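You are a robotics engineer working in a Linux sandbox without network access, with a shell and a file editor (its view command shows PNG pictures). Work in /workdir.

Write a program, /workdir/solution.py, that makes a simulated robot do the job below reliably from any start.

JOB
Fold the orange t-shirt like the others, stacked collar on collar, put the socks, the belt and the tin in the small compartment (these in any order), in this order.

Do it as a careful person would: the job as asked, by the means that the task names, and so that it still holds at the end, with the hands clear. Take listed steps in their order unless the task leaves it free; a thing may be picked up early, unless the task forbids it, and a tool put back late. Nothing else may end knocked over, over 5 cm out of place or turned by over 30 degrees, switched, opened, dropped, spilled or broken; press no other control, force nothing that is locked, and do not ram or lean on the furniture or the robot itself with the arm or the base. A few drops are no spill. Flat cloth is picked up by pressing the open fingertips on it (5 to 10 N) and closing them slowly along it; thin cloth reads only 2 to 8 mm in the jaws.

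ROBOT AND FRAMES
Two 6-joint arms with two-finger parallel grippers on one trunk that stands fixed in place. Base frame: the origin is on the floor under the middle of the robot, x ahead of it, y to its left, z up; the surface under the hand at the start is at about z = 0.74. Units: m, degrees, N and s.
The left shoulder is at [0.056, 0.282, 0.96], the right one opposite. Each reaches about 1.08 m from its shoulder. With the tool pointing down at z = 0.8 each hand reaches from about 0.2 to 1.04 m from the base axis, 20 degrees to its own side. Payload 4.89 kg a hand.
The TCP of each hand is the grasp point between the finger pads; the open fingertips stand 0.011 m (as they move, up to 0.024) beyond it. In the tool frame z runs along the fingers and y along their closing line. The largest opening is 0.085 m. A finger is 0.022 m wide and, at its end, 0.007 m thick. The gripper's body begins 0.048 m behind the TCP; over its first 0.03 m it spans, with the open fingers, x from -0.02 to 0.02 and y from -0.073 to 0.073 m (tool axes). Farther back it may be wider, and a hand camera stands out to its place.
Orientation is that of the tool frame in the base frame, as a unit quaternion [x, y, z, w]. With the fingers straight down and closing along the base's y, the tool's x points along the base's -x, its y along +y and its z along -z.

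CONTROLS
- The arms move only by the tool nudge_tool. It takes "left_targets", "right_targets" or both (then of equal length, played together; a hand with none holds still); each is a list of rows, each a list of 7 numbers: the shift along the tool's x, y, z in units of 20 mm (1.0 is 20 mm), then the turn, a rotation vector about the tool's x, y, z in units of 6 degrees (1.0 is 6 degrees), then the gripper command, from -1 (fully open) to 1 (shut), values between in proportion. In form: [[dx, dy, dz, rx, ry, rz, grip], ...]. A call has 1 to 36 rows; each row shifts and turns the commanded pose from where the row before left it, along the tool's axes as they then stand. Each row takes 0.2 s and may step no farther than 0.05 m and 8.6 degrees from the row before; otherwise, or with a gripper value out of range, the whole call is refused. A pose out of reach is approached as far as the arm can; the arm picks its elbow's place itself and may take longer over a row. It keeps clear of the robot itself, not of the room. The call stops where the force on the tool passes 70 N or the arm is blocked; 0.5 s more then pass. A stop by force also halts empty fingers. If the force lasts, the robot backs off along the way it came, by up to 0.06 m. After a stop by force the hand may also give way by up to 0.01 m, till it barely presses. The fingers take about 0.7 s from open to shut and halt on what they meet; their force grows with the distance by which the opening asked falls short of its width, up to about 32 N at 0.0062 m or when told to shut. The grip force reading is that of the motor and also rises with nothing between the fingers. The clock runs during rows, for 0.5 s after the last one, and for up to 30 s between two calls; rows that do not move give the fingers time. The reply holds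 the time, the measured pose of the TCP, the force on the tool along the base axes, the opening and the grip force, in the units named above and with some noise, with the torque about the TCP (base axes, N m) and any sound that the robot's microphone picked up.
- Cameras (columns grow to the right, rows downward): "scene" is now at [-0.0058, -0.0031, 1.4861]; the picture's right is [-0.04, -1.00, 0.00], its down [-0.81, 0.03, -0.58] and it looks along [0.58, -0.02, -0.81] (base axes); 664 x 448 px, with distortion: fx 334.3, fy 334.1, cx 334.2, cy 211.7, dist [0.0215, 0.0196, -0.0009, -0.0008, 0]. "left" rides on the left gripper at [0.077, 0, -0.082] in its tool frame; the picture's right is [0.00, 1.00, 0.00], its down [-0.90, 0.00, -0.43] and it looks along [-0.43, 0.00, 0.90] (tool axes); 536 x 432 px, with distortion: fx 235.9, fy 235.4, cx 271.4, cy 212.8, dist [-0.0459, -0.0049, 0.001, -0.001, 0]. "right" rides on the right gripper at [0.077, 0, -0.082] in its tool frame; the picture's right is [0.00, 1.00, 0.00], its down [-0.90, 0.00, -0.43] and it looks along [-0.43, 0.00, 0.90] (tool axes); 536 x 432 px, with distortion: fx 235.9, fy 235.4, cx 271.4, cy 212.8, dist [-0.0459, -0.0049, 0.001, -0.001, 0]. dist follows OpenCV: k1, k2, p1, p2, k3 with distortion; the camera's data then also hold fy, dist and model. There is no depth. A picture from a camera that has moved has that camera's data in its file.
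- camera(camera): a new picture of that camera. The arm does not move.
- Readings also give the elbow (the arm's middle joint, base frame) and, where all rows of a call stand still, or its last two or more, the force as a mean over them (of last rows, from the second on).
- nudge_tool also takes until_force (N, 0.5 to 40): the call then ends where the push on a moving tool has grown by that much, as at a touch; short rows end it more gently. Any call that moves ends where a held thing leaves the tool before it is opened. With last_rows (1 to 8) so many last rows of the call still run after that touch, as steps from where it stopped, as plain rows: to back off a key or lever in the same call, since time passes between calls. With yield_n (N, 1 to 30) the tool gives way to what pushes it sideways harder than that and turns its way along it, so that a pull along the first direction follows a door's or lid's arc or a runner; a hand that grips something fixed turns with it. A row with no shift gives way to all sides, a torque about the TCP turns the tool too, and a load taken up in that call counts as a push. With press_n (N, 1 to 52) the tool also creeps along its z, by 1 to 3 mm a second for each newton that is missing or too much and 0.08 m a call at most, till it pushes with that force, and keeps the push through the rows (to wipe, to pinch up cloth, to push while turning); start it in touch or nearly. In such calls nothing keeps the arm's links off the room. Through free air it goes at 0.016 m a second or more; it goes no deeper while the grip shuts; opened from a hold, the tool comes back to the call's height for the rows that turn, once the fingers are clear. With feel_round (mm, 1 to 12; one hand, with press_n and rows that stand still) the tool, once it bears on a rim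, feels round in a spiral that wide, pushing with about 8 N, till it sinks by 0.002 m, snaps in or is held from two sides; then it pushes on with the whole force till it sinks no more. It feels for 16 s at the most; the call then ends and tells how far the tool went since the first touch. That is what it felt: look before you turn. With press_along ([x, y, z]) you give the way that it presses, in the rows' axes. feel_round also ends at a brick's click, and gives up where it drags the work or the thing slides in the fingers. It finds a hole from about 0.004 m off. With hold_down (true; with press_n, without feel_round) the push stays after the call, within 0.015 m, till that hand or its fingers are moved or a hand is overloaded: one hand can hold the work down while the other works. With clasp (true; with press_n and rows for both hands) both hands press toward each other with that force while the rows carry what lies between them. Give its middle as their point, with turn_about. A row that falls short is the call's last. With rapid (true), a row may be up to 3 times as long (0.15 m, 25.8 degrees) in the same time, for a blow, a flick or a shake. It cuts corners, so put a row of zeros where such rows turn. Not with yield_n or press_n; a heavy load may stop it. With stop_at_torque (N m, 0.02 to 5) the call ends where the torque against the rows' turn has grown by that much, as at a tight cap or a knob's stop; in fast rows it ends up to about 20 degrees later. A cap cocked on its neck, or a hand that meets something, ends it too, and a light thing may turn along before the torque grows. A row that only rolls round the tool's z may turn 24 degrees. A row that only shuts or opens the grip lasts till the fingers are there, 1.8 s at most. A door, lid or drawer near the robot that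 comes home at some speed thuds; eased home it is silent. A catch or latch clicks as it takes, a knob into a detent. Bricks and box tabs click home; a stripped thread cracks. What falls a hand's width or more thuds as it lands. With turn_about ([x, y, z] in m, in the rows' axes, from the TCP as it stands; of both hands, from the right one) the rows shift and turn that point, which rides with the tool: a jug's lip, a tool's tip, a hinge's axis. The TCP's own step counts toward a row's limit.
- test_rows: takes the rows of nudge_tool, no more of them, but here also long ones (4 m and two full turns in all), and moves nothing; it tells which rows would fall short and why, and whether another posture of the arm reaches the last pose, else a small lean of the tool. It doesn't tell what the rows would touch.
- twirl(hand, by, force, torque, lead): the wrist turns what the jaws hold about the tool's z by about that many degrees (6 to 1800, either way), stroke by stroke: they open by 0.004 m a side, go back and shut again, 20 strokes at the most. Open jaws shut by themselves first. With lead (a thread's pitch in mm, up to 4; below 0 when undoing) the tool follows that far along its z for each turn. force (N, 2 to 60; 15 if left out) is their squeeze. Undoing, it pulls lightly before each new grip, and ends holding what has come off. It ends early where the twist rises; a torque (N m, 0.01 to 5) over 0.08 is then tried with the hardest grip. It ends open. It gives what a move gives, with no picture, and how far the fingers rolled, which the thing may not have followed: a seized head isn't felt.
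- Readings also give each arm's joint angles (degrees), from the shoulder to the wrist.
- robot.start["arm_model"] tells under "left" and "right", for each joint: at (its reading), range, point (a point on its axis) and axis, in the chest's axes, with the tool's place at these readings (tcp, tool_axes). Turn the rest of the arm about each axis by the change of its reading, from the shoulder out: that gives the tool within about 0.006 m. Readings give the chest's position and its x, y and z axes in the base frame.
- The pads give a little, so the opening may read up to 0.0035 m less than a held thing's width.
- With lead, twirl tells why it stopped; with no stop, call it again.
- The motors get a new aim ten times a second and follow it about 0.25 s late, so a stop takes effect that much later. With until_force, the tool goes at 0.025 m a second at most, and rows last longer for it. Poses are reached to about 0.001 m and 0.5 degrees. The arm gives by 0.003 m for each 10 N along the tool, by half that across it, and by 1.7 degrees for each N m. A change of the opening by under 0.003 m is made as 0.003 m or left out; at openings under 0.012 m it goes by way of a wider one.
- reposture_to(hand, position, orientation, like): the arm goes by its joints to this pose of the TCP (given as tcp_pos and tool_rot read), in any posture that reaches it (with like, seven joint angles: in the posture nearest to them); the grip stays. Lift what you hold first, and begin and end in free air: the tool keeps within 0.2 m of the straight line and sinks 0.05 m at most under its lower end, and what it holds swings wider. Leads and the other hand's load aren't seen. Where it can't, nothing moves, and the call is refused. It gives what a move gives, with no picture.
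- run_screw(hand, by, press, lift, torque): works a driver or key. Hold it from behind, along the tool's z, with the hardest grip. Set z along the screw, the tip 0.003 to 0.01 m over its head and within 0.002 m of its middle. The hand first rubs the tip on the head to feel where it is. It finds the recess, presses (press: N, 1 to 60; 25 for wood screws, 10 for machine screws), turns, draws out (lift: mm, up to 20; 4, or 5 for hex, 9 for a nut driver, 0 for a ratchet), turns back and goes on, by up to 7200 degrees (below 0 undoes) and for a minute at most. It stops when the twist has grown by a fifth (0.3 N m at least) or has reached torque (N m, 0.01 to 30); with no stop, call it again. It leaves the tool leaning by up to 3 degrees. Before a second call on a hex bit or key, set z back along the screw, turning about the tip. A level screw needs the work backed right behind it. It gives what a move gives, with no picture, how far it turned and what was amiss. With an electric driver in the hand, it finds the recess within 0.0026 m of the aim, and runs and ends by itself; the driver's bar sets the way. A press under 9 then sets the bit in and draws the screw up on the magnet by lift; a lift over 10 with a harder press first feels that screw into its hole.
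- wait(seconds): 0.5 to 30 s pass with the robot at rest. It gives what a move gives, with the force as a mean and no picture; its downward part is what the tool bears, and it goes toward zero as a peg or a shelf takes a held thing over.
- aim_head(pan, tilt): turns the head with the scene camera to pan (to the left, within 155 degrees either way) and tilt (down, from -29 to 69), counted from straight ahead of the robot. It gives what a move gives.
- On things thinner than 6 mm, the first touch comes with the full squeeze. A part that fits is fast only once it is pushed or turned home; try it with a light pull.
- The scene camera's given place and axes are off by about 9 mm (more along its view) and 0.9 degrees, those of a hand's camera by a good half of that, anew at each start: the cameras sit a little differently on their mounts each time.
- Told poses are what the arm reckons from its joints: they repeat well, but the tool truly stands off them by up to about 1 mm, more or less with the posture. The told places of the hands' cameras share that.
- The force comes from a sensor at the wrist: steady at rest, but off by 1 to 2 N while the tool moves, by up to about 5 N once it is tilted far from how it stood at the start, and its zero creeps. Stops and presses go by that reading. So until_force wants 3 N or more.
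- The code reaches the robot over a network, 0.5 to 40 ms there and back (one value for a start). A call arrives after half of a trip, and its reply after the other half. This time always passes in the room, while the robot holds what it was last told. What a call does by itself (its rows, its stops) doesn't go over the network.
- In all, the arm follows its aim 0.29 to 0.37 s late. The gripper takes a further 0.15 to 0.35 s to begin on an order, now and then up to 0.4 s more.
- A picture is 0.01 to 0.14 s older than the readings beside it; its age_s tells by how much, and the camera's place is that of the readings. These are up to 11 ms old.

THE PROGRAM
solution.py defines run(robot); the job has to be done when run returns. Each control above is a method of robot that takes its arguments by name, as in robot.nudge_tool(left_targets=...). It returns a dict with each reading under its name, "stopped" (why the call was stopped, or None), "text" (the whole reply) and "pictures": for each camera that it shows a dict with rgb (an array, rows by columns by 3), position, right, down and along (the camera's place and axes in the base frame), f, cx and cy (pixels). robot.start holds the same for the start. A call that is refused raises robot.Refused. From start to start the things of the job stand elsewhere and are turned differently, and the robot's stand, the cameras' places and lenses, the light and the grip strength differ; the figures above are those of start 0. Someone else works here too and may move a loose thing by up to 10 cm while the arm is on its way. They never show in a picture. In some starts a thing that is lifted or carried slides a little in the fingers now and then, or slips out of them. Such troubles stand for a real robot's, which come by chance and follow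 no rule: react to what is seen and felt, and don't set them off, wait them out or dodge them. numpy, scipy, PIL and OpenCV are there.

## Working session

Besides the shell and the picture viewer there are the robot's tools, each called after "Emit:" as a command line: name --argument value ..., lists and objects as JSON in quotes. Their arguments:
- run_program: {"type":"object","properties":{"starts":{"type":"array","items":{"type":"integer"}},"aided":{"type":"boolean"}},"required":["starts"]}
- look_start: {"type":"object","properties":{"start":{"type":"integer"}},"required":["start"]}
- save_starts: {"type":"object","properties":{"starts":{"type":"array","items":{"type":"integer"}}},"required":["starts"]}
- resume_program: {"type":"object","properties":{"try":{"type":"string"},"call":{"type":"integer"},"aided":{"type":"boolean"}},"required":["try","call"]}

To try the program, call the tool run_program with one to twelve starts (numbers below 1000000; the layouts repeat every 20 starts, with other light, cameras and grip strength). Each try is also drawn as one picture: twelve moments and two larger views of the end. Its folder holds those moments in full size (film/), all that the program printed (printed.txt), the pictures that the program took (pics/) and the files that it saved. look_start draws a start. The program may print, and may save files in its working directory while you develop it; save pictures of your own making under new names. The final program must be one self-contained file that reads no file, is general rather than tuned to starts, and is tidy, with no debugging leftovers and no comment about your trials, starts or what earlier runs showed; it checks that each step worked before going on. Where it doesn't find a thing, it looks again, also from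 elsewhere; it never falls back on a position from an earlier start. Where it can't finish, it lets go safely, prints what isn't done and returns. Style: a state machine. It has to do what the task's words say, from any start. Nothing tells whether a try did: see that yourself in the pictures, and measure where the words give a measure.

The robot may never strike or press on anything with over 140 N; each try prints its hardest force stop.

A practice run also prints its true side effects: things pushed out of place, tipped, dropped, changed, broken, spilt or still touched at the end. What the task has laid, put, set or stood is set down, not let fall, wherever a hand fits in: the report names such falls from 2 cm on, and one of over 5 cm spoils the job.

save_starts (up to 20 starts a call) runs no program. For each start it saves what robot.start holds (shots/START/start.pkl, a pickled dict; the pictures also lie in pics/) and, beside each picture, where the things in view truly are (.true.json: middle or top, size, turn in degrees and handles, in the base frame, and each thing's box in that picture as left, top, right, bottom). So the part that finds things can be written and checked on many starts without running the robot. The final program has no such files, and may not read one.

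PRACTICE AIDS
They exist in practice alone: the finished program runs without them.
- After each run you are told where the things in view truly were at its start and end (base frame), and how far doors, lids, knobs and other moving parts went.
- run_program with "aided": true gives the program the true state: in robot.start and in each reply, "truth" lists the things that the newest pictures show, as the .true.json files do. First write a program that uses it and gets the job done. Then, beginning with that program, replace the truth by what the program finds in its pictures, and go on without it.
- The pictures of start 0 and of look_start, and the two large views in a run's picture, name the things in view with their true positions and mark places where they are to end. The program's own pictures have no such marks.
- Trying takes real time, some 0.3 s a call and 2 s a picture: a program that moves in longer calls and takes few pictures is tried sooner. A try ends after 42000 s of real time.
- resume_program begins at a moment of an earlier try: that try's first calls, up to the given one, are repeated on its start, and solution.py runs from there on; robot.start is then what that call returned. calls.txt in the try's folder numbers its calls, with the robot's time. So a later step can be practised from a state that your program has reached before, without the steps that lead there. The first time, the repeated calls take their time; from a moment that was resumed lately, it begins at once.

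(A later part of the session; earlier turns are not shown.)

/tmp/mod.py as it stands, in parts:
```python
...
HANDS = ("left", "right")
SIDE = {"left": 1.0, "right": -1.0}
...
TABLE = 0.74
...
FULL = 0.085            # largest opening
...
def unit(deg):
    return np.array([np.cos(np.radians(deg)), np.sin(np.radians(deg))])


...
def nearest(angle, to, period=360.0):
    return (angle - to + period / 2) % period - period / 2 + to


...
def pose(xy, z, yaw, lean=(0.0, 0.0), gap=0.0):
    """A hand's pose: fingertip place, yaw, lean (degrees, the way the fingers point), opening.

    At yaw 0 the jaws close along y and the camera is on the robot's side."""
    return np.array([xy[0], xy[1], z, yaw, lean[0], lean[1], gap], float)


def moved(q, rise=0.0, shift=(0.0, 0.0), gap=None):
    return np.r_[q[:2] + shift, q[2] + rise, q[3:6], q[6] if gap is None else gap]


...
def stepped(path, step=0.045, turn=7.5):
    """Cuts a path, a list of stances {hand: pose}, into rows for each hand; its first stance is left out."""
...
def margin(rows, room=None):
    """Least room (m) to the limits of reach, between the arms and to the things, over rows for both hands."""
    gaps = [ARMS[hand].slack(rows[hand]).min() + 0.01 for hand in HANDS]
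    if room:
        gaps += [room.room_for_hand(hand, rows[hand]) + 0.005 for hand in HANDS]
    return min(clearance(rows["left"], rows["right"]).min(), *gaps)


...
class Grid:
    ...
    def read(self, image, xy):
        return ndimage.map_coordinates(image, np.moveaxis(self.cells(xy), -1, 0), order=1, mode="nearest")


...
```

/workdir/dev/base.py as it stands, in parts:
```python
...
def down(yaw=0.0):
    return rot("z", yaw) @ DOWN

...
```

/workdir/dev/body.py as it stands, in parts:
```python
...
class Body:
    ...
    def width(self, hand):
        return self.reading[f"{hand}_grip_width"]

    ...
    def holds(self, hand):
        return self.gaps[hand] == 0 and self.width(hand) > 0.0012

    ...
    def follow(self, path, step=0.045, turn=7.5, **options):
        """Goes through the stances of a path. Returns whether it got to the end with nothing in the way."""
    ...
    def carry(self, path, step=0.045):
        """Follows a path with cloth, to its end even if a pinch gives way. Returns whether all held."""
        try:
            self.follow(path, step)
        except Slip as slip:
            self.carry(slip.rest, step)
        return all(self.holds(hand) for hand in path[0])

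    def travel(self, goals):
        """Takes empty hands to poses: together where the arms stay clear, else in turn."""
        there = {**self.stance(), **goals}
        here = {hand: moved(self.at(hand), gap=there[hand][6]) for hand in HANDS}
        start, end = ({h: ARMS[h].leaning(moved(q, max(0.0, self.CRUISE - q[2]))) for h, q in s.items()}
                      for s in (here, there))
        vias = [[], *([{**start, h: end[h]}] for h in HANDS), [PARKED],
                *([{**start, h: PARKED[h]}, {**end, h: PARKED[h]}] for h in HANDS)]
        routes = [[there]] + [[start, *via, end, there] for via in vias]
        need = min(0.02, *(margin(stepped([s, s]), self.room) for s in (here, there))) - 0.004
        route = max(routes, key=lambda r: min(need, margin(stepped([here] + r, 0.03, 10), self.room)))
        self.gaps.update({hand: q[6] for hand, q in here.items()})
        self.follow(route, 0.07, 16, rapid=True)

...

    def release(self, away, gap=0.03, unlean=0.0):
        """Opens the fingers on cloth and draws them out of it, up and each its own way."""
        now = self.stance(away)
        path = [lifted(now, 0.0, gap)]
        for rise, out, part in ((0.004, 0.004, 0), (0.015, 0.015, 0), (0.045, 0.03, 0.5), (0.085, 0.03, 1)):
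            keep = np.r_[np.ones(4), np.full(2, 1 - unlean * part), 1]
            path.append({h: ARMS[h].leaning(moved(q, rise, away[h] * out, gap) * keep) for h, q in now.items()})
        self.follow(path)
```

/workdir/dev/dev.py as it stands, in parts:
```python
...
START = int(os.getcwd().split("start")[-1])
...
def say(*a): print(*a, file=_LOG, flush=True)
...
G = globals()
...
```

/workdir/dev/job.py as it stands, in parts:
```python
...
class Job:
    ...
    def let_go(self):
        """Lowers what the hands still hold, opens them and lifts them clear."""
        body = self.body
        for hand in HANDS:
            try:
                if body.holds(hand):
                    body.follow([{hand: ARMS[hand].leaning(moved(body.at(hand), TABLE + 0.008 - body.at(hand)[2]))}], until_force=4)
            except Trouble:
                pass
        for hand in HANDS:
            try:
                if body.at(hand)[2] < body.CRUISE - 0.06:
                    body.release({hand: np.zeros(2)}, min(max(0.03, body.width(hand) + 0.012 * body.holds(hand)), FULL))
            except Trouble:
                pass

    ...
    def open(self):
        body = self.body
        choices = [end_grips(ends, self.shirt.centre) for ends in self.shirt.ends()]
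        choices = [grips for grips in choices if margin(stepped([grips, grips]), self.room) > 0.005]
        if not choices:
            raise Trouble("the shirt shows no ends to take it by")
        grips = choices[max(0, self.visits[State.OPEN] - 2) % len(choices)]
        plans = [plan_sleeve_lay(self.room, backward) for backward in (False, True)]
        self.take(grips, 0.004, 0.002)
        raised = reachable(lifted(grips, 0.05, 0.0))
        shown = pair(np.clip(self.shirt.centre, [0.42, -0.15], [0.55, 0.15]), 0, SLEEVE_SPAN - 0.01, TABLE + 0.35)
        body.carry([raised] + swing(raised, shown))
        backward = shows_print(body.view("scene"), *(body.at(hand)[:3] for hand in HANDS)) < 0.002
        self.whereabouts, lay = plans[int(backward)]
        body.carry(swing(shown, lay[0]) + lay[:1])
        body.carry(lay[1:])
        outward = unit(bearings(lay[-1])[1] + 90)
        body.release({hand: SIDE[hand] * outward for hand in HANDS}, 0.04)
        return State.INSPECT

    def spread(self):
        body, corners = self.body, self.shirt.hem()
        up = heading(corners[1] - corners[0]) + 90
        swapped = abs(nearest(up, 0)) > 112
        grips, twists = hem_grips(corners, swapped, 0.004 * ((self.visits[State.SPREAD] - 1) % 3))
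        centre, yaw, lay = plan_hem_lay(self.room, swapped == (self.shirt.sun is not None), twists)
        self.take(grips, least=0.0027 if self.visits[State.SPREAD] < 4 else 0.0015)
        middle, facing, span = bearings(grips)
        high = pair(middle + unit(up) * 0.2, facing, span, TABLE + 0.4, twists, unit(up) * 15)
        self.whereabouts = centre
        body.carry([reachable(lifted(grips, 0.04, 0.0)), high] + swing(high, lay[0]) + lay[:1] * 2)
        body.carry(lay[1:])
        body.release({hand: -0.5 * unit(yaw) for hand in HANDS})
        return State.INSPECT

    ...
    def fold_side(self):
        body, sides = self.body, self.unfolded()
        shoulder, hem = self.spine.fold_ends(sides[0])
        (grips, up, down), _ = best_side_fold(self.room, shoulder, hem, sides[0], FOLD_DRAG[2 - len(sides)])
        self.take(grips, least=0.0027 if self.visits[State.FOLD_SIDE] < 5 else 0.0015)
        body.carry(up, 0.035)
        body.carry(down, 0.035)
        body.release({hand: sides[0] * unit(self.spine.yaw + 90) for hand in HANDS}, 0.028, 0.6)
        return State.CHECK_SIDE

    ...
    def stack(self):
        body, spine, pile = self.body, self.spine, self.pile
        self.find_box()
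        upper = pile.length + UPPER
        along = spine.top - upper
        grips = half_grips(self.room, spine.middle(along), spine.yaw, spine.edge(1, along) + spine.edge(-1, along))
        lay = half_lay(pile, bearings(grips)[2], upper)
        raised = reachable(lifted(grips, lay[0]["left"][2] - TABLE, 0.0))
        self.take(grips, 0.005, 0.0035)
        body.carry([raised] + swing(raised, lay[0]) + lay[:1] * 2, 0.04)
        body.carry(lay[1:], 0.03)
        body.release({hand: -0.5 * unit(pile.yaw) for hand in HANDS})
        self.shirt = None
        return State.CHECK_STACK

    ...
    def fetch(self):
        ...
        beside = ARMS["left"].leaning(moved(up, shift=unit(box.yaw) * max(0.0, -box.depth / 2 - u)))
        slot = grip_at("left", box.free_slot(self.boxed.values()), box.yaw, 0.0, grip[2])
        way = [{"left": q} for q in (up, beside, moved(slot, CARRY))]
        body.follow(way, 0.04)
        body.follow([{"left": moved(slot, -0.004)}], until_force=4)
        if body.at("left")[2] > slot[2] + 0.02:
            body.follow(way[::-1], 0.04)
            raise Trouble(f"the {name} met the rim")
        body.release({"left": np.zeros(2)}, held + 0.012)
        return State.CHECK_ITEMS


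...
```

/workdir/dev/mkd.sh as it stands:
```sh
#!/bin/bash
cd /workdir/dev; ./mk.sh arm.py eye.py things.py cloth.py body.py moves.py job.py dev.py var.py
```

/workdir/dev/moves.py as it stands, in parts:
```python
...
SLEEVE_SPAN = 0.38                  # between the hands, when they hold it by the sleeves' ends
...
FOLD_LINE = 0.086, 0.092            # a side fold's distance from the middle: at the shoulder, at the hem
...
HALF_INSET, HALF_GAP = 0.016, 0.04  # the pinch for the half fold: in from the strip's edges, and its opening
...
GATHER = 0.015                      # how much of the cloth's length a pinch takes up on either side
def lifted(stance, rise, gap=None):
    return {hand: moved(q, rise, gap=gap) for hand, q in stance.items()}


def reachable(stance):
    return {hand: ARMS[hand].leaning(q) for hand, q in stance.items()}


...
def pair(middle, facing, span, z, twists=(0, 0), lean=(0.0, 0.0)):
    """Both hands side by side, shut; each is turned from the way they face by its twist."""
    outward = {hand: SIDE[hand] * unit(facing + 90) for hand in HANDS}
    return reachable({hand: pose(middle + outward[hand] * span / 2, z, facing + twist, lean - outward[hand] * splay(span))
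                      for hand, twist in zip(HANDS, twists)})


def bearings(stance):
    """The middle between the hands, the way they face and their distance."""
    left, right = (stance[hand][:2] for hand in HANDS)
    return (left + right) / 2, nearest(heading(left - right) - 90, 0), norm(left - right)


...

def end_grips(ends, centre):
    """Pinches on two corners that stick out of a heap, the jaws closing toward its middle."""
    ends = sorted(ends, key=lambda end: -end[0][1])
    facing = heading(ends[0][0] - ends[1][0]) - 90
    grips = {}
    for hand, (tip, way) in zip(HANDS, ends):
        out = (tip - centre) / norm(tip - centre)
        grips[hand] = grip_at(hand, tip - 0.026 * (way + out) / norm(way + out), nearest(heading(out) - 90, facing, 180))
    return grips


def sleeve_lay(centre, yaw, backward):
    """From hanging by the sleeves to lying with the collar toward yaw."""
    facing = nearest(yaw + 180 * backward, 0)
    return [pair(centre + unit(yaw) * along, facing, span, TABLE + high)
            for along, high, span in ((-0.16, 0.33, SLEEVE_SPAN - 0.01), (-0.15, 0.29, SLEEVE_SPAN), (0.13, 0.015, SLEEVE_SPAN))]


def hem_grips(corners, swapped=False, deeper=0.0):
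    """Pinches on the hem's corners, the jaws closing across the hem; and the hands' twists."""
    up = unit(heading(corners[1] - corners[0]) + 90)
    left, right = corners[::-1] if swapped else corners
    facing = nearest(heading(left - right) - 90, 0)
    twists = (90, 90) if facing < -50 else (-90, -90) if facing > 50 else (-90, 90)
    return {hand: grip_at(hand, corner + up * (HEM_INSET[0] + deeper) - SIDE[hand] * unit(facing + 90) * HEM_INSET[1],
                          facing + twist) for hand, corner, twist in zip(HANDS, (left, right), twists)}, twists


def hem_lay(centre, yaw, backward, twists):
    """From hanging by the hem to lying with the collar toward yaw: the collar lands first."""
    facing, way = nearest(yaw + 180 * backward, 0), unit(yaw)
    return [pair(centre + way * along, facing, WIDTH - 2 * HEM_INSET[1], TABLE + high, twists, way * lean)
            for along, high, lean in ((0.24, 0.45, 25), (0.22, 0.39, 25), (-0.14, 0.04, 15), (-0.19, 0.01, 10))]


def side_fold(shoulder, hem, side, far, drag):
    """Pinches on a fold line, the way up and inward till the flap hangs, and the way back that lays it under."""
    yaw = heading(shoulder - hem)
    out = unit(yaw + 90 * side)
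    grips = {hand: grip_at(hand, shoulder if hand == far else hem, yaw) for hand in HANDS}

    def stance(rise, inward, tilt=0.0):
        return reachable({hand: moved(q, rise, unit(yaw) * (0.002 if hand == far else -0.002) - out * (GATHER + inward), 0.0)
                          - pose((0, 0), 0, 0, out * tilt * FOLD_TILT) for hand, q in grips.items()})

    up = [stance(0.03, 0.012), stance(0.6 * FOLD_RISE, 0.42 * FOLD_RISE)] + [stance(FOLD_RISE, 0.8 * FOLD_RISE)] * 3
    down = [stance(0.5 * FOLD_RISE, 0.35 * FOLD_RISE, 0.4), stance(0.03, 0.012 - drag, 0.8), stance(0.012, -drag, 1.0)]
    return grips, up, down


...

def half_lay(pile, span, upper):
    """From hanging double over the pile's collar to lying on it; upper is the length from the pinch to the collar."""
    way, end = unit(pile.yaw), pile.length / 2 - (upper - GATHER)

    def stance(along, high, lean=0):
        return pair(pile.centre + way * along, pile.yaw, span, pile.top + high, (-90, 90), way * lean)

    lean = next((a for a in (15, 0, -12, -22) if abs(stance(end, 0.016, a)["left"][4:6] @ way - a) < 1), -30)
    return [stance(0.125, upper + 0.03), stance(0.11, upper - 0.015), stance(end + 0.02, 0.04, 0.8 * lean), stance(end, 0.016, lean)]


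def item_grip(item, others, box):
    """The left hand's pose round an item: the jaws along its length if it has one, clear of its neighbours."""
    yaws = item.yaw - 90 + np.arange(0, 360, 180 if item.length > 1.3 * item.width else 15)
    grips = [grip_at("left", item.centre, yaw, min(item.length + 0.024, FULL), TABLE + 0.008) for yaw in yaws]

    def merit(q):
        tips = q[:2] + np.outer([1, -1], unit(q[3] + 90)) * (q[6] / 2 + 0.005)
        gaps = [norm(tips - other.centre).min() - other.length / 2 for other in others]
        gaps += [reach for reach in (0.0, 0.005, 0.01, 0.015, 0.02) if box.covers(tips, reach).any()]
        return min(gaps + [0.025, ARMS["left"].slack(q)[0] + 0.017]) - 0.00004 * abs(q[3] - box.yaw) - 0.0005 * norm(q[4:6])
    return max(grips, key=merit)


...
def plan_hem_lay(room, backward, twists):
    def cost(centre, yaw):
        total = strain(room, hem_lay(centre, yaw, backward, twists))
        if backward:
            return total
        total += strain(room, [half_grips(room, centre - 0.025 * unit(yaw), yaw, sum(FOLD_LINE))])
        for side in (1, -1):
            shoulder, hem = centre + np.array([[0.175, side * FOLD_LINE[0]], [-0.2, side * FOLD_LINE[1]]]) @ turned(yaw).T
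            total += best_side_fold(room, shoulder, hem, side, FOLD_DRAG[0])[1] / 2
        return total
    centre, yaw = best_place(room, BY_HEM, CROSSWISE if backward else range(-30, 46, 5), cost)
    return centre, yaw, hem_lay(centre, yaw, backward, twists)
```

```bash
cd /workdir/dev; python3 - <<'E'
s=open('body.py').read()
a=s.index('    def release(')
s=s[:a].rstrip()+'\n'
open('body.py','w').write(s)

s=open('moves.py').read()
s=s.replace('''def end_grips(''','''def withdrawal(stance, away, gap=0.03, unlean=0.0):
    """Opens the fingers and draws them out of what they held, upward and each hand its own way."""
    path = [lifted(stance, 0.0, gap)]
    for rise, out, part in ((0.004, 0.004, 0), (0.015, 0.015, 0), (0.045, 0.03, 0.5), (0.085, 0.03, 1)):
        keep = np.r_[np.ones(4), np.full(2, 1 - unlean * part), 1]
        path.append(reachable({hand: moved(q, rise, away[hand] * out, gap) * keep for hand, q in stance.items()}))
    return path


def end_grips(''')
a=s.index('def sleeve_lay'); b=s.index('def hem_grips')
s=s[:a]+'''def sleeve_lay(centre, yaw, backward):
    """From hanging by the sleeves to lying with the collar toward yaw, and away."""
    facing = nearest(yaw + 180 * backward, 0)
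    path = [pair(centre + unit(yaw) * along, facing, SLEEVE_SPAN - slack, TABLE + high)
            for along, high, slack in ((-0.16, 0.33, 0.01), (-0.15, 0.29, 0.0), (0.13, 0.015, 0.0))]
    return path + withdrawal(path[-1], {hand: 0.7 * SIDE[hand] * unit(facing + 90) for hand in HANDS}, 0.04)


'''+s[b:]
s=s.replace('''    """From hanging by the hem to lying with the collar toward yaw: the collar lands first."""
    facing, way = nearest(yaw + 180 * backward, 0), unit(yaw)
    return [pair(''','''    """From hanging by the hem to lying with the collar toward yaw, and away; the collar lands first."""
    facing, way = nearest(yaw + 180 * backward, 0), unit(yaw)
    path = [pair(''').replace('''(-0.19, 0.01, 10))]
''','''(-0.19, 0.01, 10))]
    return path + withdrawal(path[-1], dict.fromkeys(HANDS, -0.5 * way))
''')
s=s.replace("    return grips, up, down\n","    return grips, up, down + withdrawal(down[-1], dict.fromkeys(HANDS, out), 0.028, 0.6)\n")
a=s.index('def half_lay'); b=s.index('def item_grip')
s=s[:a]+'''def half_lay(pile, span, upper):
    """From hanging double over the pile's collar to lying on it; upper is the length from the pinch to the collar."""
    way, left, end = unit(pile.yaw), unit(pile.yaw + 90), pile.length / 2 - (upper - GATHER)

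    def lay(lean, apart):
        path = []
        for along, high, part in ((0.125, upper + 0.03, 0), (0.11, upper - 0.015, 0), (end + 0.02, 0.04, 0.8), (end, 0.016, 1)):
            stance = pair(pile.centre + way * along, pile.yaw, span, pile.top + high, (-90, 90), way * lean * part)
            path.append(reachable({**stance, "right": stance["right"] + pose((0, 0), 0, 0, left * apart * part)}))
        return path + withdrawal(path[-1], dict.fromkeys(HANDS, -0.5 * way))

    choices = [lay(lean, apart) for apart in (0, 8, 16, 24) for lean in (15, 0, -12, -22, -32)]
    return max(choices, key=lambda path: min(0.012, margin(stepped(path))) - 0.001 * max(0, abs(path[3]["left"][4:6] @ left) - 6))


'''+s[b:]
open('moves.py','w').write(s)

s=open('job.py').read()
s=s.replace('''                    body.release({hand: np.zeros(2)}, min(max(0.03, body.width(hand) + 0.012 * body.holds(hand)), FULL))''','''                    gap = np.clip(body.width(hand) + 0.012 * body.holds(hand), 0.03, FULL)
                    body.follow(withdrawal(body.stance([hand]), {hand: np.zeros(2)}, gap))''')
s=s.replace('''        body.carry(lay[1:])
        outward = unit(bearings(lay[-1])[1] + 90)
        body.release({hand: SIDE[hand] * outward for hand in HANDS}, 0.04)
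''','''        body.set_down(lay[1:])
''')
s=s.replace('''        body.carry(lay[1:])
        body.release({hand: -0.5 * unit(yaw) for hand in HANDS})
''','''        body.set_down(lay[1:])
''').replace("centre, yaw, lay = plan_hem_lay","centre, lay = plan_hem_lay")
s=s.replace('''        body.carry(down, 0.035)
        body.release({hand: sides[0] * unit(self.spine.yaw + 90) for hand in HANDS}, 0.028, 0.6)
''','''        body.set_down(down, 0.035)
''')
s=s.replace('''        body.carry(lay[1:], 0.03)
        body.release({hand: -0.5 * unit(pile.yaw) for hand in HANDS})
''','''        body.set_down(lay[1:], 0.03)
''')
s=s.replace('''body.release({"left": np.zeros(2)}, held + 0.012)''','''body.follow(withdrawal(body.stance(["left"]), {"left": np.zeros(2)}, held + 0.012))''')
open('job.py','w').write(s)
s=open('moves.py').read().replace("return centre, yaw, hem_lay(","return centre, hem_lay(")
open('moves.py','w').write(s)
s=open('body.py').read()
s=s.replace('''    def travel(self, goals):''','''    def set_down(self, path, step=0.045):
        """Follows a path that lays cloth down and, once that has come to rest, the part that lets it go."""
        shut = [stance for stance in path if stance["left"][6] == 0]
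        held = self.carry(shut, step)
        self.follow(path[len(shut):])
        return held

    def travel(self, goals):''')
open('body.py','w').write(s)
E
./mkd.sh; python3 fake2.py 62 69 78 70 72 77 & python3 fake2.py 71 73 75 67 76 61; wait
```

```text
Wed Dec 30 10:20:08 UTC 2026
62 A t=115 [' (0.6s): (([ 0.6 , -0.06]), -70) room 0.040 cost 0.012', ' (0.3s): (([ 0.58, -0.02]), 98) room 0.025 cost 0.010', ' (0.2s): (([ 0.6 , -0.02]), 5) room 0.016 cost 0.000'] 
    []
69 B t=117 [' (0.6s): (([ 0.46, -0.1 ]), -40) room -0.007 cost 0.003', ' (0.4s): (([0.54, 0.02]), 98) room -0.007 cost 0.000', ' (1.2s): (([0.62, 0.01]), 5) room -0.010 cost 0.001'] 
    []
78 A t=114 [' (1.0s): (([ 0.78, -0.04]), 60) room 0.022 cost 0.015', ' (0.9s): (([ 0.62, -0.05]), -90) room 0.010 cost 0.000', ' (1.5s): (([ 0.6 , -0.03]), 0) room 0.005 cost 0.000'] 
    []
70 A t=116 [' (0.9s): (([0.46, 0.11]), 60) room 0.020 cost 0.009', ' (0.1s): (([0.44, 0.1 ]), 75) room 0.025 cost 0.000', ' (3.2s): (([0.66, 0.05]), 0) room -0.005 cost 0.002'] 
    []
72 B t=119 [' (0.6s): (([0.78, 0.05]), 20) room 0.043 cost 0.000', ' (0.6s): (([0.56, 0.04]), 82) room 0.045 cost 0.000', ' (3.9s): (([0.58, 0.02]), -10) room 0.035 cost 0.000'] 
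    []
77 B t=116 [' (0.5s): (([ 0.58, -0.07]), -70) room 0.025 cost 0.012', ' (0.3s): (([ 0.52, -0.03]), 82) room 0.015 cost 0.004', ' (0.5s): (([ 0.56, -0.07]), 15) room 0.010 cost 0.000'] 
    []
71 A t=116 [' (1.4s): (([ 0.6, -0.1]), -70) room 0.030 cost 0.012', ' (0.1s): (([ 0.6 , -0.02]), 90) room 0.045 cost 0.000', ' (3.1s): (([ 0.66, -0.05]), 5) room 0.020 cost 0.000'] 
    []
73 B t=120 [' (0.2s): (([ 0.64, -0.02]), -30) room 0.057 cost 0.000', ' (1.2s): (([0.64, 0.01]), 90) room 0.050 cost 0.003', ' (0.4s): (([ 0.6 , -0.02]), 0) room 0.030 cost 0.000'] 
    ['stack:n24 sl0.014 cl0.020 rm0.141 lean43']
75 B t=120 [' (0.2s): (([0.52, 0.08]), 30) room 0.071 cost 0.000', ' (0.1s): (([0.48, 0.03]), -75) room 0.068 cost 0.000', ' (1.5s): (([0.52, 0.05]), 30) room 0.049 cost 0.000'] 
    []
67 B t=119 [' (2.2s): (([ 0.78, -0.08]), 20) room 0.045 cost 0.004', ' (0.2s): (([ 0.5 , -0.11]), 90) room 0.050 cost 0.000', ' (4.0s): (([ 0.6 , -0.12]), 0) room 0.043 cost 0.001'] 
    []
76 A t=112 [' (0.7s): (([ 0.46, -0.17]), -30) room 0.020 cost 0.000', ' (0.4s): (([ 0.46, -0.09]), 98) room 0.035 cost 0.013', ' (0.3s): (([ 0.48, -0.1 ]), 10) room 0.020 cost 0.000'] 
    []
61 B t=118 [' (0.4s): (([ 0.6 , -0.09]), -30) room 0.030 cost 0.000', ' (0.2s): (([0.56, 0.  ]), 82) room 0.030 cost 0.000', ' (2.4s): (([ 0.62, -0.09]), 40) room 0.015 cost 0.003'] 
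    []
```

```bash
cd /workdir/dev; cat > var.py <<'E'
_V = {85: dict(HALF_INSET=0.024), 94: dict(HALF_GAP=0.055), 87: dict(FOLD_LINE=(0.082, 0.098)), 91: dict(HALF_GAP=0.03)}
G.update(_V.get(START, {})); say("variant", _V.get(START))
E
./mkd.sh
```

```text
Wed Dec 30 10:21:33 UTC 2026
```

Emit:
run_program --starts '[80,82,85,87,89,90,91,92,93,94,95,98]' --aided true

```text
start 80: the program ran to its end; ended at 183 s after 113 calls; force stops 0; side effects: none; picture: runs/010_start80/film.png
truly, at the start (base frame, m): orange t-shirt middle [0.434, -0.057, 0.774], its own corners (two of the hem, then the upper outer ends) [[0.354, -0.064, 0.742], [0.426, -0.053, 0.741], [0.483, -0.154, 0.741], [0.379, 0.019, 0.741]], the middle of its top edge [0.521, -0.08, 0.748], 19% lying open; socks middle [0.668, 0.226, 0.759], turned -63.0 degrees; small compartment top [0.546, 0.36, 0.744], turned -83.0 degrees; belt middle [0.702, 0.16, 0.756], turned -63.0 degrees; tin middle [0.735, 0.094, 0.754], turned -63.0 degrees; pressing basket middle [0.685, -0.382, 0.79], turned 19.0 degrees; folded t-shirt middle [0.374, 0.34, 0.775], turned -83.0 degrees; extras tray middle [0.702, 0.16, 0.744], turned -63.0 degrees; gift box middle [0.411, 0.345, 0.758], turned -83.0 degrees; folded t-shirt middle [0.377, 0.345, 0.754], turned -84.0 degrees
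truly, at the end (base frame, m): orange t-shirt middle [0.356, 0.335, 0.799], its own corners (two of the hem, then the upper outer ends) [[0.429, 0.406, 0.789], [0.402, 0.268, 0.804], [0.43, 0.344, 0.794], [0.394, 0.328, 0.791]], the middle of its top edge [0.479, 0.349, 0.787], 32% lying open; socks middle [0.548, 0.364, 0.759], turned 7.0 degrees; small compartment top [0.546, 0.36, 0.744], turned -83.0 degrees; belt middle [0.553, 0.291, 0.756], turned -50.0 degrees; tin middle [0.538, 0.436, 0.754], turned -66.0 degrees; folded t-shirt middle [0.373, 0.34, 0.775], turned -83.0 degrees; gift box middle [0.411, 0.345, 0.758], turned -83.0 degrees; folded t-shirt middle [0.377, 0.346, 0.754], turned -84.0 degrees; pressing basket middle [0.685, -0.382, 0.79], turned 19.0 degrees; extras tray middle [0.702, 0.16, 0.744], turned -63.0 degrees
Not done: the shirt does not lie square on the pile.

start 82: the program ran to its end; ended at 251 s after 145 calls; force stops 0; side effects: none; picture: runs/010_start82/film.png
truly, at the start (base frame, m): orange t-shirt middle [0.584, -0.057, 0.774], its own corners (two of the hem, then the upper outer ends) [[0.504, -0.065, 0.742], [0.576, -0.053, 0.741], [0.633, -0.154, 0.741], [0.529, 0.019, 0.741]], the middle of its top edge [0.671, -0.08, 0.748], 19% lying open; socks middle [0.835, 0.117, 0.759], turned 87.0 degrees; small compartment top [0.712, 0.336, 0.744], turned -80.0 degrees; belt middle [0.838, 0.191, 0.756], turned 87.0 degrees; tin middle [0.842, 0.264, 0.754], turned 87.0 degrees; folded t-shirt middle [0.541, 0.304, 0.775], turned -79.0 degrees; gift box middle [0.579, 0.312, 0.758], turned -80.0 degrees; folded t-shirt middle [0.545, 0.311, 0.754], turned -80.0 degrees; pressing basket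 middle [0.695, -0.357, 0.79], turned 16.0 degrees; extras tray middle [0.838, 0.191, 0.744], turned 87.0 degrees
truly, at the end (base frame, m): orange t-shirt middle [0.529, 0.301, 0.798], its own corners (two of the hem, then the upper outer ends) [[0.594, 0.398, 0.793], [0.601, 0.239, 0.796], [0.601, 0.283, 0.792], [0.593, 0.323, 0.799]], the middle of its top edge [0.644, 0.332, 0.787], 34% lying open; socks middle [0.714, 0.338, 0.759], turned 10.0 degrees; small compartment top [0.712, 0.336, 0.744], turned -80.0 degrees; belt middle [0.701, 0.408, 0.756], turned 66.0 degrees; tin middle [0.725, 0.266, 0.754], turned 88.0 degrees; folded t-shirt middle [0.541, 0.304, 0.775], turned -79.0 degrees; folded t-shirt middle [0.545, 0.311, 0.754], turned -80.0 degrees; gift box middle [0.579, 0.312, 0.758], turned -80.0 degrees; pressing basket middle [0.695, -0.357, 0.79], turned 16.0 degrees
Not done: the shirt does not lie square on the pile.

start 85: the program ran to its end; ended at 194 s after 113 calls; force stops 0; side effects: none; picture: runs/010_start85/film.png
truly, at the start (base frame, m): orange t-shirt middle [0.584, -0.107, 0.774], its own corners (two of the hem, then the upper outer ends) [[0.504, -0.115, 0.742], [0.576, -0.103, 0.741], [0.633, -0.204, 0.741], [0.529, -0.031, 0.741]], the middle of its top edge [0.671, -0.13, 0.748], 19% lying open; socks middle [0.806, 0.251, 0.759], turned -87.0 degrees; small compartment top [0.695, 0.283, 0.744], turned -88.0 degrees; belt middle [0.81, 0.177, 0.756], turned -87.0 degrees; tin middle [0.814, 0.103, 0.754], turned -87.0 degrees; pressing basket middle [0.786, -0.448, 0.79], turned 29.0 degrees; folded t-shirt middle [0.522, 0.275, 0.775], turned -87.0 degrees; gift box middle [0.56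, 0.278, 0.758], turned -88.0 degrees; folded t-shirt middle [0.526, 0.278, 0.754], turned -88.0 degrees; extras tray middle [0.81, 0.177, 0.744], turned -87.0 degrees
truly, at the end (base frame, m): orange t-shirt middle [0.508, 0.272, 0.798], its own corners (two of the hem, then the upper outer ends) [[0.58, 0.356, 0.789], [0.575, 0.21, 0.789], [0.583, 0.29, 0.794], [0.541, 0.276, 0.798]], the middle of its top edge [0.635, 0.278, 0.787], 32% lying open; socks middle [0.699, 0.284, 0.759], turned 2.0 degrees; small compartment top [0.695, 0.283, 0.744], turned -88.0 degrees; belt middle [0.694, 0.355, 0.756], turned -49.0 degrees; tin middle [0.7, 0.213, 0.754], turned -84.0 degrees; folded t-shirt middle [0.522, 0.275, 0.775], turned -87.0 degrees; folded t-shirt middle [0.526, 0.278, 0.754], turned -88.0 degrees; gift box middle [0.56, 0.278, 0.758], turned -88.0 degrees
Not done: the shirt does not lie square on the pile.

start 87: the program ran to its end; ended at 203 s after 113 calls; force stops 0; side effects: none; picture: runs/010_start87/film.png
truly, at the start (base frame, m): orange t-shirt middle [0.426, -0.124, 0.774], its own corners (two of the hem, then the upper outer ends) [[0.506, -0.116, 0.742], [0.434, -0.128, 0.741], [0.377, -0.027, 0.741], [0.48, -0.2, 0.741]], the middle of its top edge [0.338, -0.1, 0.748], 20% lying open; socks middle [0.664, 0.166, 0.759], turned 85.0 degrees; small compartment top [0.547, 0.206, 0.744], turned -93.0 degrees; belt middle [0.67, 0.24, 0.756], turned 85.0 degrees; tin middle [0.677, 0.313, 0.754], turned 85.0 degrees; pressing basket middle [0.661, -0.495, 0.79], turned -10.0 degrees; extras tray middle [0.671, 0.24, 0.744], turned 85.0 degrees; folded t-shirt middle [0.374, 0.214, 0.775], turned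 -92.0 degrees; gift box middle [0.412, 0.213, 0.758], turned -93.0 degrees; folded t-shirt middle [0.376, 0.212, 0.754], turned -93.0 degrees
truly, at the end (base frame, m): orange t-shirt middle [0.356, 0.211, 0.797], its own corners (two of the hem, then the upper outer ends) [[0.439, 0.279, 0.79], [0.411, 0.112, 0.789], [0.433, 0.204, 0.789], [0.401, 0.202, 0.79]], the middle of its top edge [0.482, 0.219, 0.787], 33% lying open; socks middle [0.548, 0.205, 0.759], turned -3.0 degrees; small compartment top [0.547, 0.206, 0.744], turned -93.0 degrees; belt middle [0.553, 0.275, 0.756], turned 59.0 degrees; tin middle [0.544, 0.133, 0.754], turned 92.0 degrees; folded t-shirt middle [0.374, 0.214, 0.775], turned -92.0 degrees; gift box middle [0.412, 0.213, 0.758], turned -93.0 degrees; folded t-shirt middle [0.376, 0.212, 0.754], turned -93.0 degrees; extras tray middle [0.671, 0.24, 0.744], turned 85.0 degrees; pressing basket middle [0.661, -0.495, 0.79], turned -10.0 degrees
Not done: the shirt does not lie square on the pile.

start 89: the program ran to its end; ended at 193 s after 113 calls; force stops 0; side effects: none; picture: runs/010_start89/film.png
truly, at the start (base frame, m): orange t-shirt middle [0.426, -0.024, 0.774], its own corners (two of the hem, then the upper outer ends) [[0.506, -0.016, 0.742], [0.434, -0.027, 0.741], [0.377, 0.074, 0.741], [0.481, -0.1, 0.741]], the middle of its top edge [0.339, 0.0, 0.748], 20% lying open; socks middle [0.673, 0.376, 0.759], turned -91.0 degrees; small compartment top [0.547, 0.284, 0.744], turned -87.0 degrees; belt middle [0.672, 0.302, 0.756], turned -91.0 degrees; tin middle [0.671, 0.228, 0.754], turned -91.0 degrees; folded t-shirt middle [0.374, 0.275, 0.775], turned -87.0 degrees;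 gift box middle [0.412, 0.278, 0.758], turned -87.0 degrees; extras tray middle [0.672, 0.302, 0.744], turned -91.0 degrees; folded t-shirt middle [0.378, 0.278, 0.754], turned -88.0 degrees; pressing basket middle [0.675, -0.309, 0.79], turned -26.0 degrees
truly, at the end (base frame, m): orange t-shirt middle [0.357, 0.279, 0.799], its own corners (two of the hem, then the upper outer ends) [[0.426, 0.393, 0.775], [0.418, 0.247, 0.792], [0.413, 0.302, 0.796], [0.396, 0.291, 0.799]], the middle of its top edge [0.48, 0.283, 0.787], 32% lying open; socks middle [0.547, 0.285, 0.759], turned -177.0 degrees; small compartment top [0.546, 0.284, 0.744], turned -87.0 degrees; belt middle [0.548, 0.214, 0.756], turned -118.0 degrees; tin middle [0.545, 0.358, 0.754], turned -86.0 degrees; folded t-shirt middle [0.373, 0.275, 0.775], turned -87.0 degrees; gift box middle [0.411, 0.278, 0.758], turned -87.0 degrees; folded t-shirt middle [0.378, 0.278, 0.754], turned -88.0 degrees; pressing basket middle [0.675, -0.309, 0.79], turned -26.0 degrees; extras tray middle [0.672, 0.302, 0.744], turned -91.0 degrees
Not done: the shirt does not lie square on the pile.

start 90: the program ran to its end; ended at 392 s after 193 calls; force stops 0; side effects: none; picture: runs/010_start90/film.png
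truly, at the start (base frame, m): orange t-shirt middle [0.434, 0.093, 0.774], its own corners (two of the hem, then the upper outer ends) [[0.354, 0.086, 0.742], [0.426, 0.097, 0.741], [0.483, -0.004, 0.741], [0.379, 0.169, 0.741]], the middle of its top edge [0.522, 0.07, 0.748], 19% lying open; socks middle [0.737, 0.274, 0.759], turned -180.0 degrees; small compartment top [0.55, 0.526, 0.744], turned -82.0 degrees; belt middle [0.663, 0.273, 0.756], turned -180.0 degrees; tin middle [0.589, 0.273, 0.754], turned -180.0 degrees; pressing basket middle [0.575, -0.264, 0.79], turned 17.0 degrees; folded t-shirt middle [0.378, 0.5, 0.775], turned -81.0 degrees; gift box middle [0.416, 0.506, 0.758], turned -82.0 degrees; folded t-shirt middle [0.382, 0.507, 0.754], turned -82.0 degrees; extras tray middle [0.663, 0.273, 0.744], turned -180.0 degrees
truly, at the end (base frame, m): orange t-shirt middle [0.362, 0.505, 0.798], its own corners (two of the hem, then the upper outer ends) [[0.406, 0.615, 0.789], [0.386, 0.438, 0.793], [0.423, 0.448, 0.787], [0.44, 0.545, 0.787]], the middle of its top edge [0.491, 0.524, 0.787], 35% lying open; socks middle [0.552, 0.529, 0.759], turned -171.0 degrees; small compartment top [0.55, 0.526, 0.744], turned -82.0 degrees; belt middle [0.562, 0.458, 0.756], turned -175.0 degrees; tin middle [0.54, 0.601, 0.754], turned -174.0 degrees; pressing basket middle [0.575, -0.264, 0.79], turned 17.0 degrees; folded t-shirt middle [0.378, 0.5, 0.775], turned -81.0 degrees; folded t-shirt middle [0.382, 0.507, 0.754], turned -82.0 degrees; gift box middle [0.416, 0.506, 0.758], turned -82.0 degrees; extras tray middle [0.663, 0.273, 0.744], turned -180.0 degrees
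truly, parts that move: tagging gun trigger slides from 0 (shut) to 14 (open) mm: -0 at the start, -0 to -0 on the way, -0 at the end
Not done: the shirt does not lie square on the pile.

start 91: the program ran to its end; ended at 278 s after 161 calls; force stops 0; side effects: none; picture: runs/010_start91/film.png
truly, at the start (base frame, m): orange t-shirt middle [0.584, -0.057, 0.774], its own corners (two of the hem, then the upper outer ends) [[0.504, -0.065, 0.742], [0.576, -0.053, 0.741], [0.633, -0.154, 0.741], [0.529, 0.019, 0.741]], the middle of its top edge [0.671, -0.08, 0.748], 19% lying open; socks middle [0.85, 0.373, 0.759], turned -104.0 degrees; small compartment top [0.706, 0.284, 0.744], turned -92.0 degrees; belt middle [0.834, 0.301, 0.756], turned -104.0 degrees; tin middle [0.816, 0.229, 0.754], turned -104.0 degrees; folded t-shirt middle [0.532, 0.288, 0.775], turned -91.0 degrees; folded t-shirt middle [0.534, 0.288, 0.754], turned -92.0 degrees; gift box middle [0.57, 0.288, 0.758], turned -92.0 degrees; extras tray middle [0.833, 0.301, 0.744], turned -104.0 degrees
truly, at the end (base frame, m): orange t-shirt middle [0.524, 0.29, 0.796], its own corners (two of the hem, then the upper outer ends) [[0.595, 0.362, 0.793], [0.558, 0.157, 0.769], [0.604, 0.284, 0.787], [0.568, 0.287, 0.791]], the middle of its top edge [0.653, 0.295, 0.781], 37% lying open; socks middle [0.707, 0.284, 0.759], turned 179.0 degrees; small compartment top [0.706, 0.284, 0.744], turned -92.0 degrees; belt middle [0.708, 0.357, 0.756], turned -119.0 degrees; tin middle [0.706, 0.212, 0.754], turned -105.0 degrees; folded t-shirt middle [0.532, 0.288, 0.775], turned -91.0 degrees; folded t-shirt middle [0.534, 0.288, 0.754], turned -92.0 degrees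; gift box middle [0.57, 0.288, 0.758], turned -92.0 degrees
Not done: the shirt does not lie square on the pile.

start 92: the program ran to its end; ended at 204 s after 116 calls; force stops 0; side effects: none; picture: runs/010_start92/film.png
truly, at the start (base frame, m): orange t-shirt middle [0.426, 0.026, 0.774], its own corners (two of the hem, then the upper outer ends) [[0.506, 0.034, 0.742], [0.434, 0.022, 0.741], [0.377, 0.123, 0.741], [0.481, -0.05, 0.741]], the middle of its top edge [0.339, 0.05, 0.748], 20% lying open; socks middle [0.678, 0.413, 0.759], turned -104.0 degrees; small compartment top [0.537, 0.368, 0.744], turned -91.0 degrees; belt middle [0.661, 0.341, 0.756], turned -104.0 degrees; tin middle [0.644, 0.269, 0.754], turned -104.0 degrees; pressing basket middle [0.529, -0.315, 0.79], turned -15.0 degrees; folded t-shirt middle [0.364, 0.371, 0.775], turned -91.0 degrees; gift box middle [0.402, 0.371, 0.758], turned -91.0 degrees; extras tray middle [0.661, 0.341, 0.744], turned -104.0 degrees; folded t-shirt middle [0.366, 0.37, 0.754], turned -92.0 degrees
truly, at the end (base frame, m): orange t-shirt middle [0.349, 0.365, 0.797], its own corners (two of the hem, then the upper outer ends) [[0.43, 0.428, 0.792], [0.386, 0.269, 0.783], [0.43, 0.34, 0.786], [0.411, 0.377, 0.794]], the middle of its top edge [0.469, 0.369, 0.787], 33% lying open; socks middle [0.536, 0.369, 0.759], turned 179.0 degrees; small compartment top [0.537, 0.368, 0.744], turned -91.0 degrees; belt middle [0.537, 0.441, 0.756], turned -120.0 degrees; tin middle [0.538, 0.296, 0.754], turned -108.0 degrees; pressing basket middle [0.529, -0.315, 0.79], turned -15.0 degrees; gift box middle [0.402, 0.371, 0.758], turned -91.0 degrees; folded t-shirt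 middle [0.366, 0.37, 0.754], turned -92.0 degrees; extras tray middle [0.661, 0.341, 0.744], turned -104.0 degrees
Not done: the shirt does not lie square on the pile.

start 93: the program ran to its end; ended at 201 s after 113 calls; force stops 0; side effects: none; picture: runs/010_start93/film.png
truly, at the start (base frame, m): orange t-shirt middle [0.576, 0.026, 0.774], its own corners (two of the hem, then the upper outer ends) [[0.656, 0.034, 0.742], [0.584, 0.022, 0.741], [0.527, 0.123, 0.741], [0.631, -0.05, 0.741]], the middle of its top edge [0.489, 0.05, 0.748], 20% lying open; socks middle [0.736, 0.233, 0.759], turned 0.0 degrees; small compartment top [0.708, 0.478, 0.744], turned -81.0 degrees; belt middle [0.81, 0.233, 0.756], turned 0.0 degrees; tin middle [0.884, 0.232, 0.754], turned 0.0 degrees; folded t-shirt middle [0.537, 0.449, 0.775], turned -80.0 degrees; folded t-shirt middle [0.541, 0.456, 0.754], turned -82.0 degrees; gift box middle [0.575, 0.456, 0.758], turned -81.0 degrees; extras tray middle [0.81, 0.233, 0.744], turned 0.0 degrees
truly, at the end (base frame, m): orange t-shirt middle [0.523, 0.446, 0.8], its own corners (two of the hem, then the upper outer ends) [[0.597, 0.52, 0.79], [0.567, 0.376, 0.802], [0.59, 0.447, 0.789], [0.572, 0.455, 0.798]], the middle of its top edge [0.645, 0.478, 0.787], 33% lying open; socks middle [0.708, 0.478, 0.759], turned 10.0 degrees; small compartment top [0.708, 0.478, 0.744], turned -81.0 degrees; belt middle [0.72, 0.407, 0.756], turned -2.0 degrees; tin middle [0.698, 0.55, 0.754], turned -6.0 degrees; folded t-shirt middle [0.537, 0.449, 0.775], turned -80.0 degrees; folded t-shirt middle [0.541, 0.456, 0.754], turned -82.0 degrees; gift box middle [0.575, 0.456, 0.758], turned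 -81.0 degrees
truly, parts that move: tagging gun trigger slides from 0 (shut) to 14 (open) mm: -0 at the start, -0 to -0 on the way, -0 at the end
Not done: the shirt does not lie square on the pile.

start 94: the program ran to its end; ended at 188 s after 113 calls; force stops 0; side effects: none; picture: runs/010_start94/film.png
truly, at the start (base frame, m): orange t-shirt middle [0.476, -0.074, 0.774], its own corners (two of the hem, then the upper outer ends) [[0.556, -0.066, 0.742], [0.484, -0.078, 0.741], [0.427, 0.023, 0.741], [0.531, -0.15, 0.741]], the middle of its top edge [0.388, -0.05, 0.748], 20% lying open; socks middle [0.726, 0.346, 0.759], turned -81.0 degrees; small compartment top [0.6, 0.328, 0.744], turned -94.0 degrees; belt middle [0.738, 0.273, 0.756], turned -81.0 degrees; tin middle [0.749, 0.2, 0.754], turned -81.0 degrees; extras tray middle [0.737, 0.273, 0.744], turned -81.0 degrees; gift box middle [0.465, 0.338, 0.758], turned -94.0 degrees; folded t-shirt middle [0.427, 0.34, 0.775], turned -94.0 degrees; folded t-shirt middle [0.429, 0.337, 0.754], turned -95.0 degrees; pressing basket middle [0.749, -0.396, 0.79], turned -18.0 degrees
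truly, at the end (base frame, m): orange t-shirt middle [0.4, 0.338, 0.798], its own corners (two of the hem, then the upper outer ends) [[0.485, 0.397, 0.792], [0.456, 0.273, 0.799], [0.461, 0.345, 0.793], [0.441, 0.354, 0.797]], the middle of its top edge [0.519, 0.332, 0.787], 31% lying open; socks middle [0.603, 0.328, 0.759], turned -4.0 degrees; small compartment top [0.6, 0.328, 0.744], turned -94.0 degrees; belt middle [0.604, 0.399, 0.756], turned -56.0 degrees; tin middle [0.596, 0.255, 0.754], turned -88.0 degrees; folded t-shirt middle [0.427, 0.34, 0.775], turned -94.0 degrees; folded t-shirt middle [0.429, 0.337, 0.754], turned -95.0 degrees; gift box middle [0.465, 0.338, 0.758], turned -94.0 degrees; pressing basket middle [0.749, -0.396, 0.79], turned -18.0 degrees; extras tray middle [0.737, 0.273, 0.744], turned -81.0 degrees
Done.

start 95: the program ran to its end; ended at 393 s after 361 calls; force stops 0; side effects: none; picture: runs/010_start95/film.png
truly, at the start (base frame, m): orange t-shirt middle [0.426, 0.076, 0.774], its own corners (two of the hem, then the upper outer ends) [[0.506, 0.084, 0.742], [0.434, 0.072, 0.741], [0.377, 0.173, 0.741], [0.481, 0.0, 0.741]], the middle of its top edge [0.339, 0.1, 0.748], 20% lying open; socks middle [0.737, 0.464, 0.759], turned -114.0 degrees; small compartment top [0.548, 0.526, 0.744], turned -82.0 degrees; belt middle [0.708, 0.396, 0.756], turned -114.0 degrees; tin middle [0.677, 0.328, 0.754], turned -114.0 degrees; folded t-shirt middle [0.376, 0.502, 0.775], turned -82.0 degrees; gift box middle [0.414, 0.508, 0.758], turned -82.0 degrees; folded t-shirt middle [0.38, 0.509, 0.754], turned -83.0 degrees; pressing basket middle [0.723, -0.287, 0.79], turned -13.0 degrees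; extras tray middle [0.707, 0.396, 0.744], turned -114.0 degrees
truly, at the end (base frame, m): orange t-shirt middle [0.339, 0.496, 0.794], its own corners (two of the hem, then the upper outer ends) [[0.36, 0.56, 0.796], [0.382, 0.396, 0.786], [0.435, 0.481, 0.791], [0.422, 0.495, 0.787]], the middle of its top edge [0.478, 0.535, 0.787], 37% lying open; socks middle [0.737, 0.464, 0.759], turned -114.0 degrees; small compartment top [0.551, 0.526, 0.744], turned -82.0 degrees; belt middle [0.708, 0.396, 0.756], turned -114.0 degrees; tin middle [0.677, 0.328, 0.754], turned -114.0 degrees; folded t-shirt middle [0.382, 0.504, 0.775], turned -81.0 degrees; folded t-shirt middle [0.386, 0.511, 0.754], turned -82.0 degrees; gift box middle [0.416, 0.508, 0.758], turned -82.0 degrees; pressing basket middle [0.723, -0.287, 0.79], turned -13.0 degrees; extras tray middle [0.707, 0.396, 0.744], turned -114.0 degrees
Giving up at CHECK_SIDE: the shirt is not to be seen.
Not done: the shirt is not folded and stacked; not in the small compartment: the socks; not in the small compartment: the belt; not in the small compartment: the tin.

start 98: the program ran to its end; ended at 278 s after 153 calls; force stops 0; side effects: none; picture: runs/010_start98/film.png
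truly, at the start (base frame, m): orange t-shirt middle [0.484, -0.007, 0.774], its own corners (two of the hem, then the upper outer ends) [[0.404, -0.014, 0.742], [0.476, -0.003, 0.741], [0.533, -0.104, 0.741], [0.429, 0.069, 0.741]], the middle of its top edge [0.571, -0.03, 0.748], 19% lying open; socks middle [0.724, 0.315, 0.759], turned -63.0 degrees; small compartment top [0.581, 0.258, 0.744], turned -89.0 degrees; belt middle [0.757, 0.249, 0.756], turned -63.0 degrees; tin middle [0.79, 0.182, 0.754], turned -63.0 degrees; pressing basket middle [0.62, -0.355, 0.79], turned -18.0 degrees; folded t-shirt middle [0.407, 0.254, 0.775], turned -89.0 degrees; gift box middle [0.445, 0.255, 0.758], turned -89.0 degrees; folded t-shirt middle [0.411, 0.255, 0.754], turned -90.0 degrees; extras tray middle [0.757, 0.249, 0.744], turned -63.0 degrees
truly, at the end (base frame, m): orange t-shirt middle [0.389, 0.261, 0.799], its own corners (two of the hem, then the upper outer ends) [[0.462, 0.348, 0.791], [0.431, 0.179, 0.8], [0.435, 0.278, 0.796], [0.457, 0.277, 0.79]], the middle of its top edge [0.511, 0.264, 0.787], 32% lying open; socks middle [0.581, 0.258, 0.759], turned 2.0 degrees; small compartment top [0.581, 0.258, 0.744], turned -89.0 degrees; belt middle [0.579, 0.328, 0.756], turned -51.0 degrees; tin middle [0.583, 0.185, 0.754], turned -69.0 degrees; folded t-shirt middle [0.407, 0.254, 0.775], turned -89.0 degrees; folded t-shirt middle [0.411, 0.255, 0.754], turned -90.0 degrees; gift box middle [0.445, 0.255, 0.758], turned -89.0 degrees; pressing basket middle [0.62, -0.355, 0.79], turned -18.0 degrees
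Not done: the shirt does not lie square on the pile.
```

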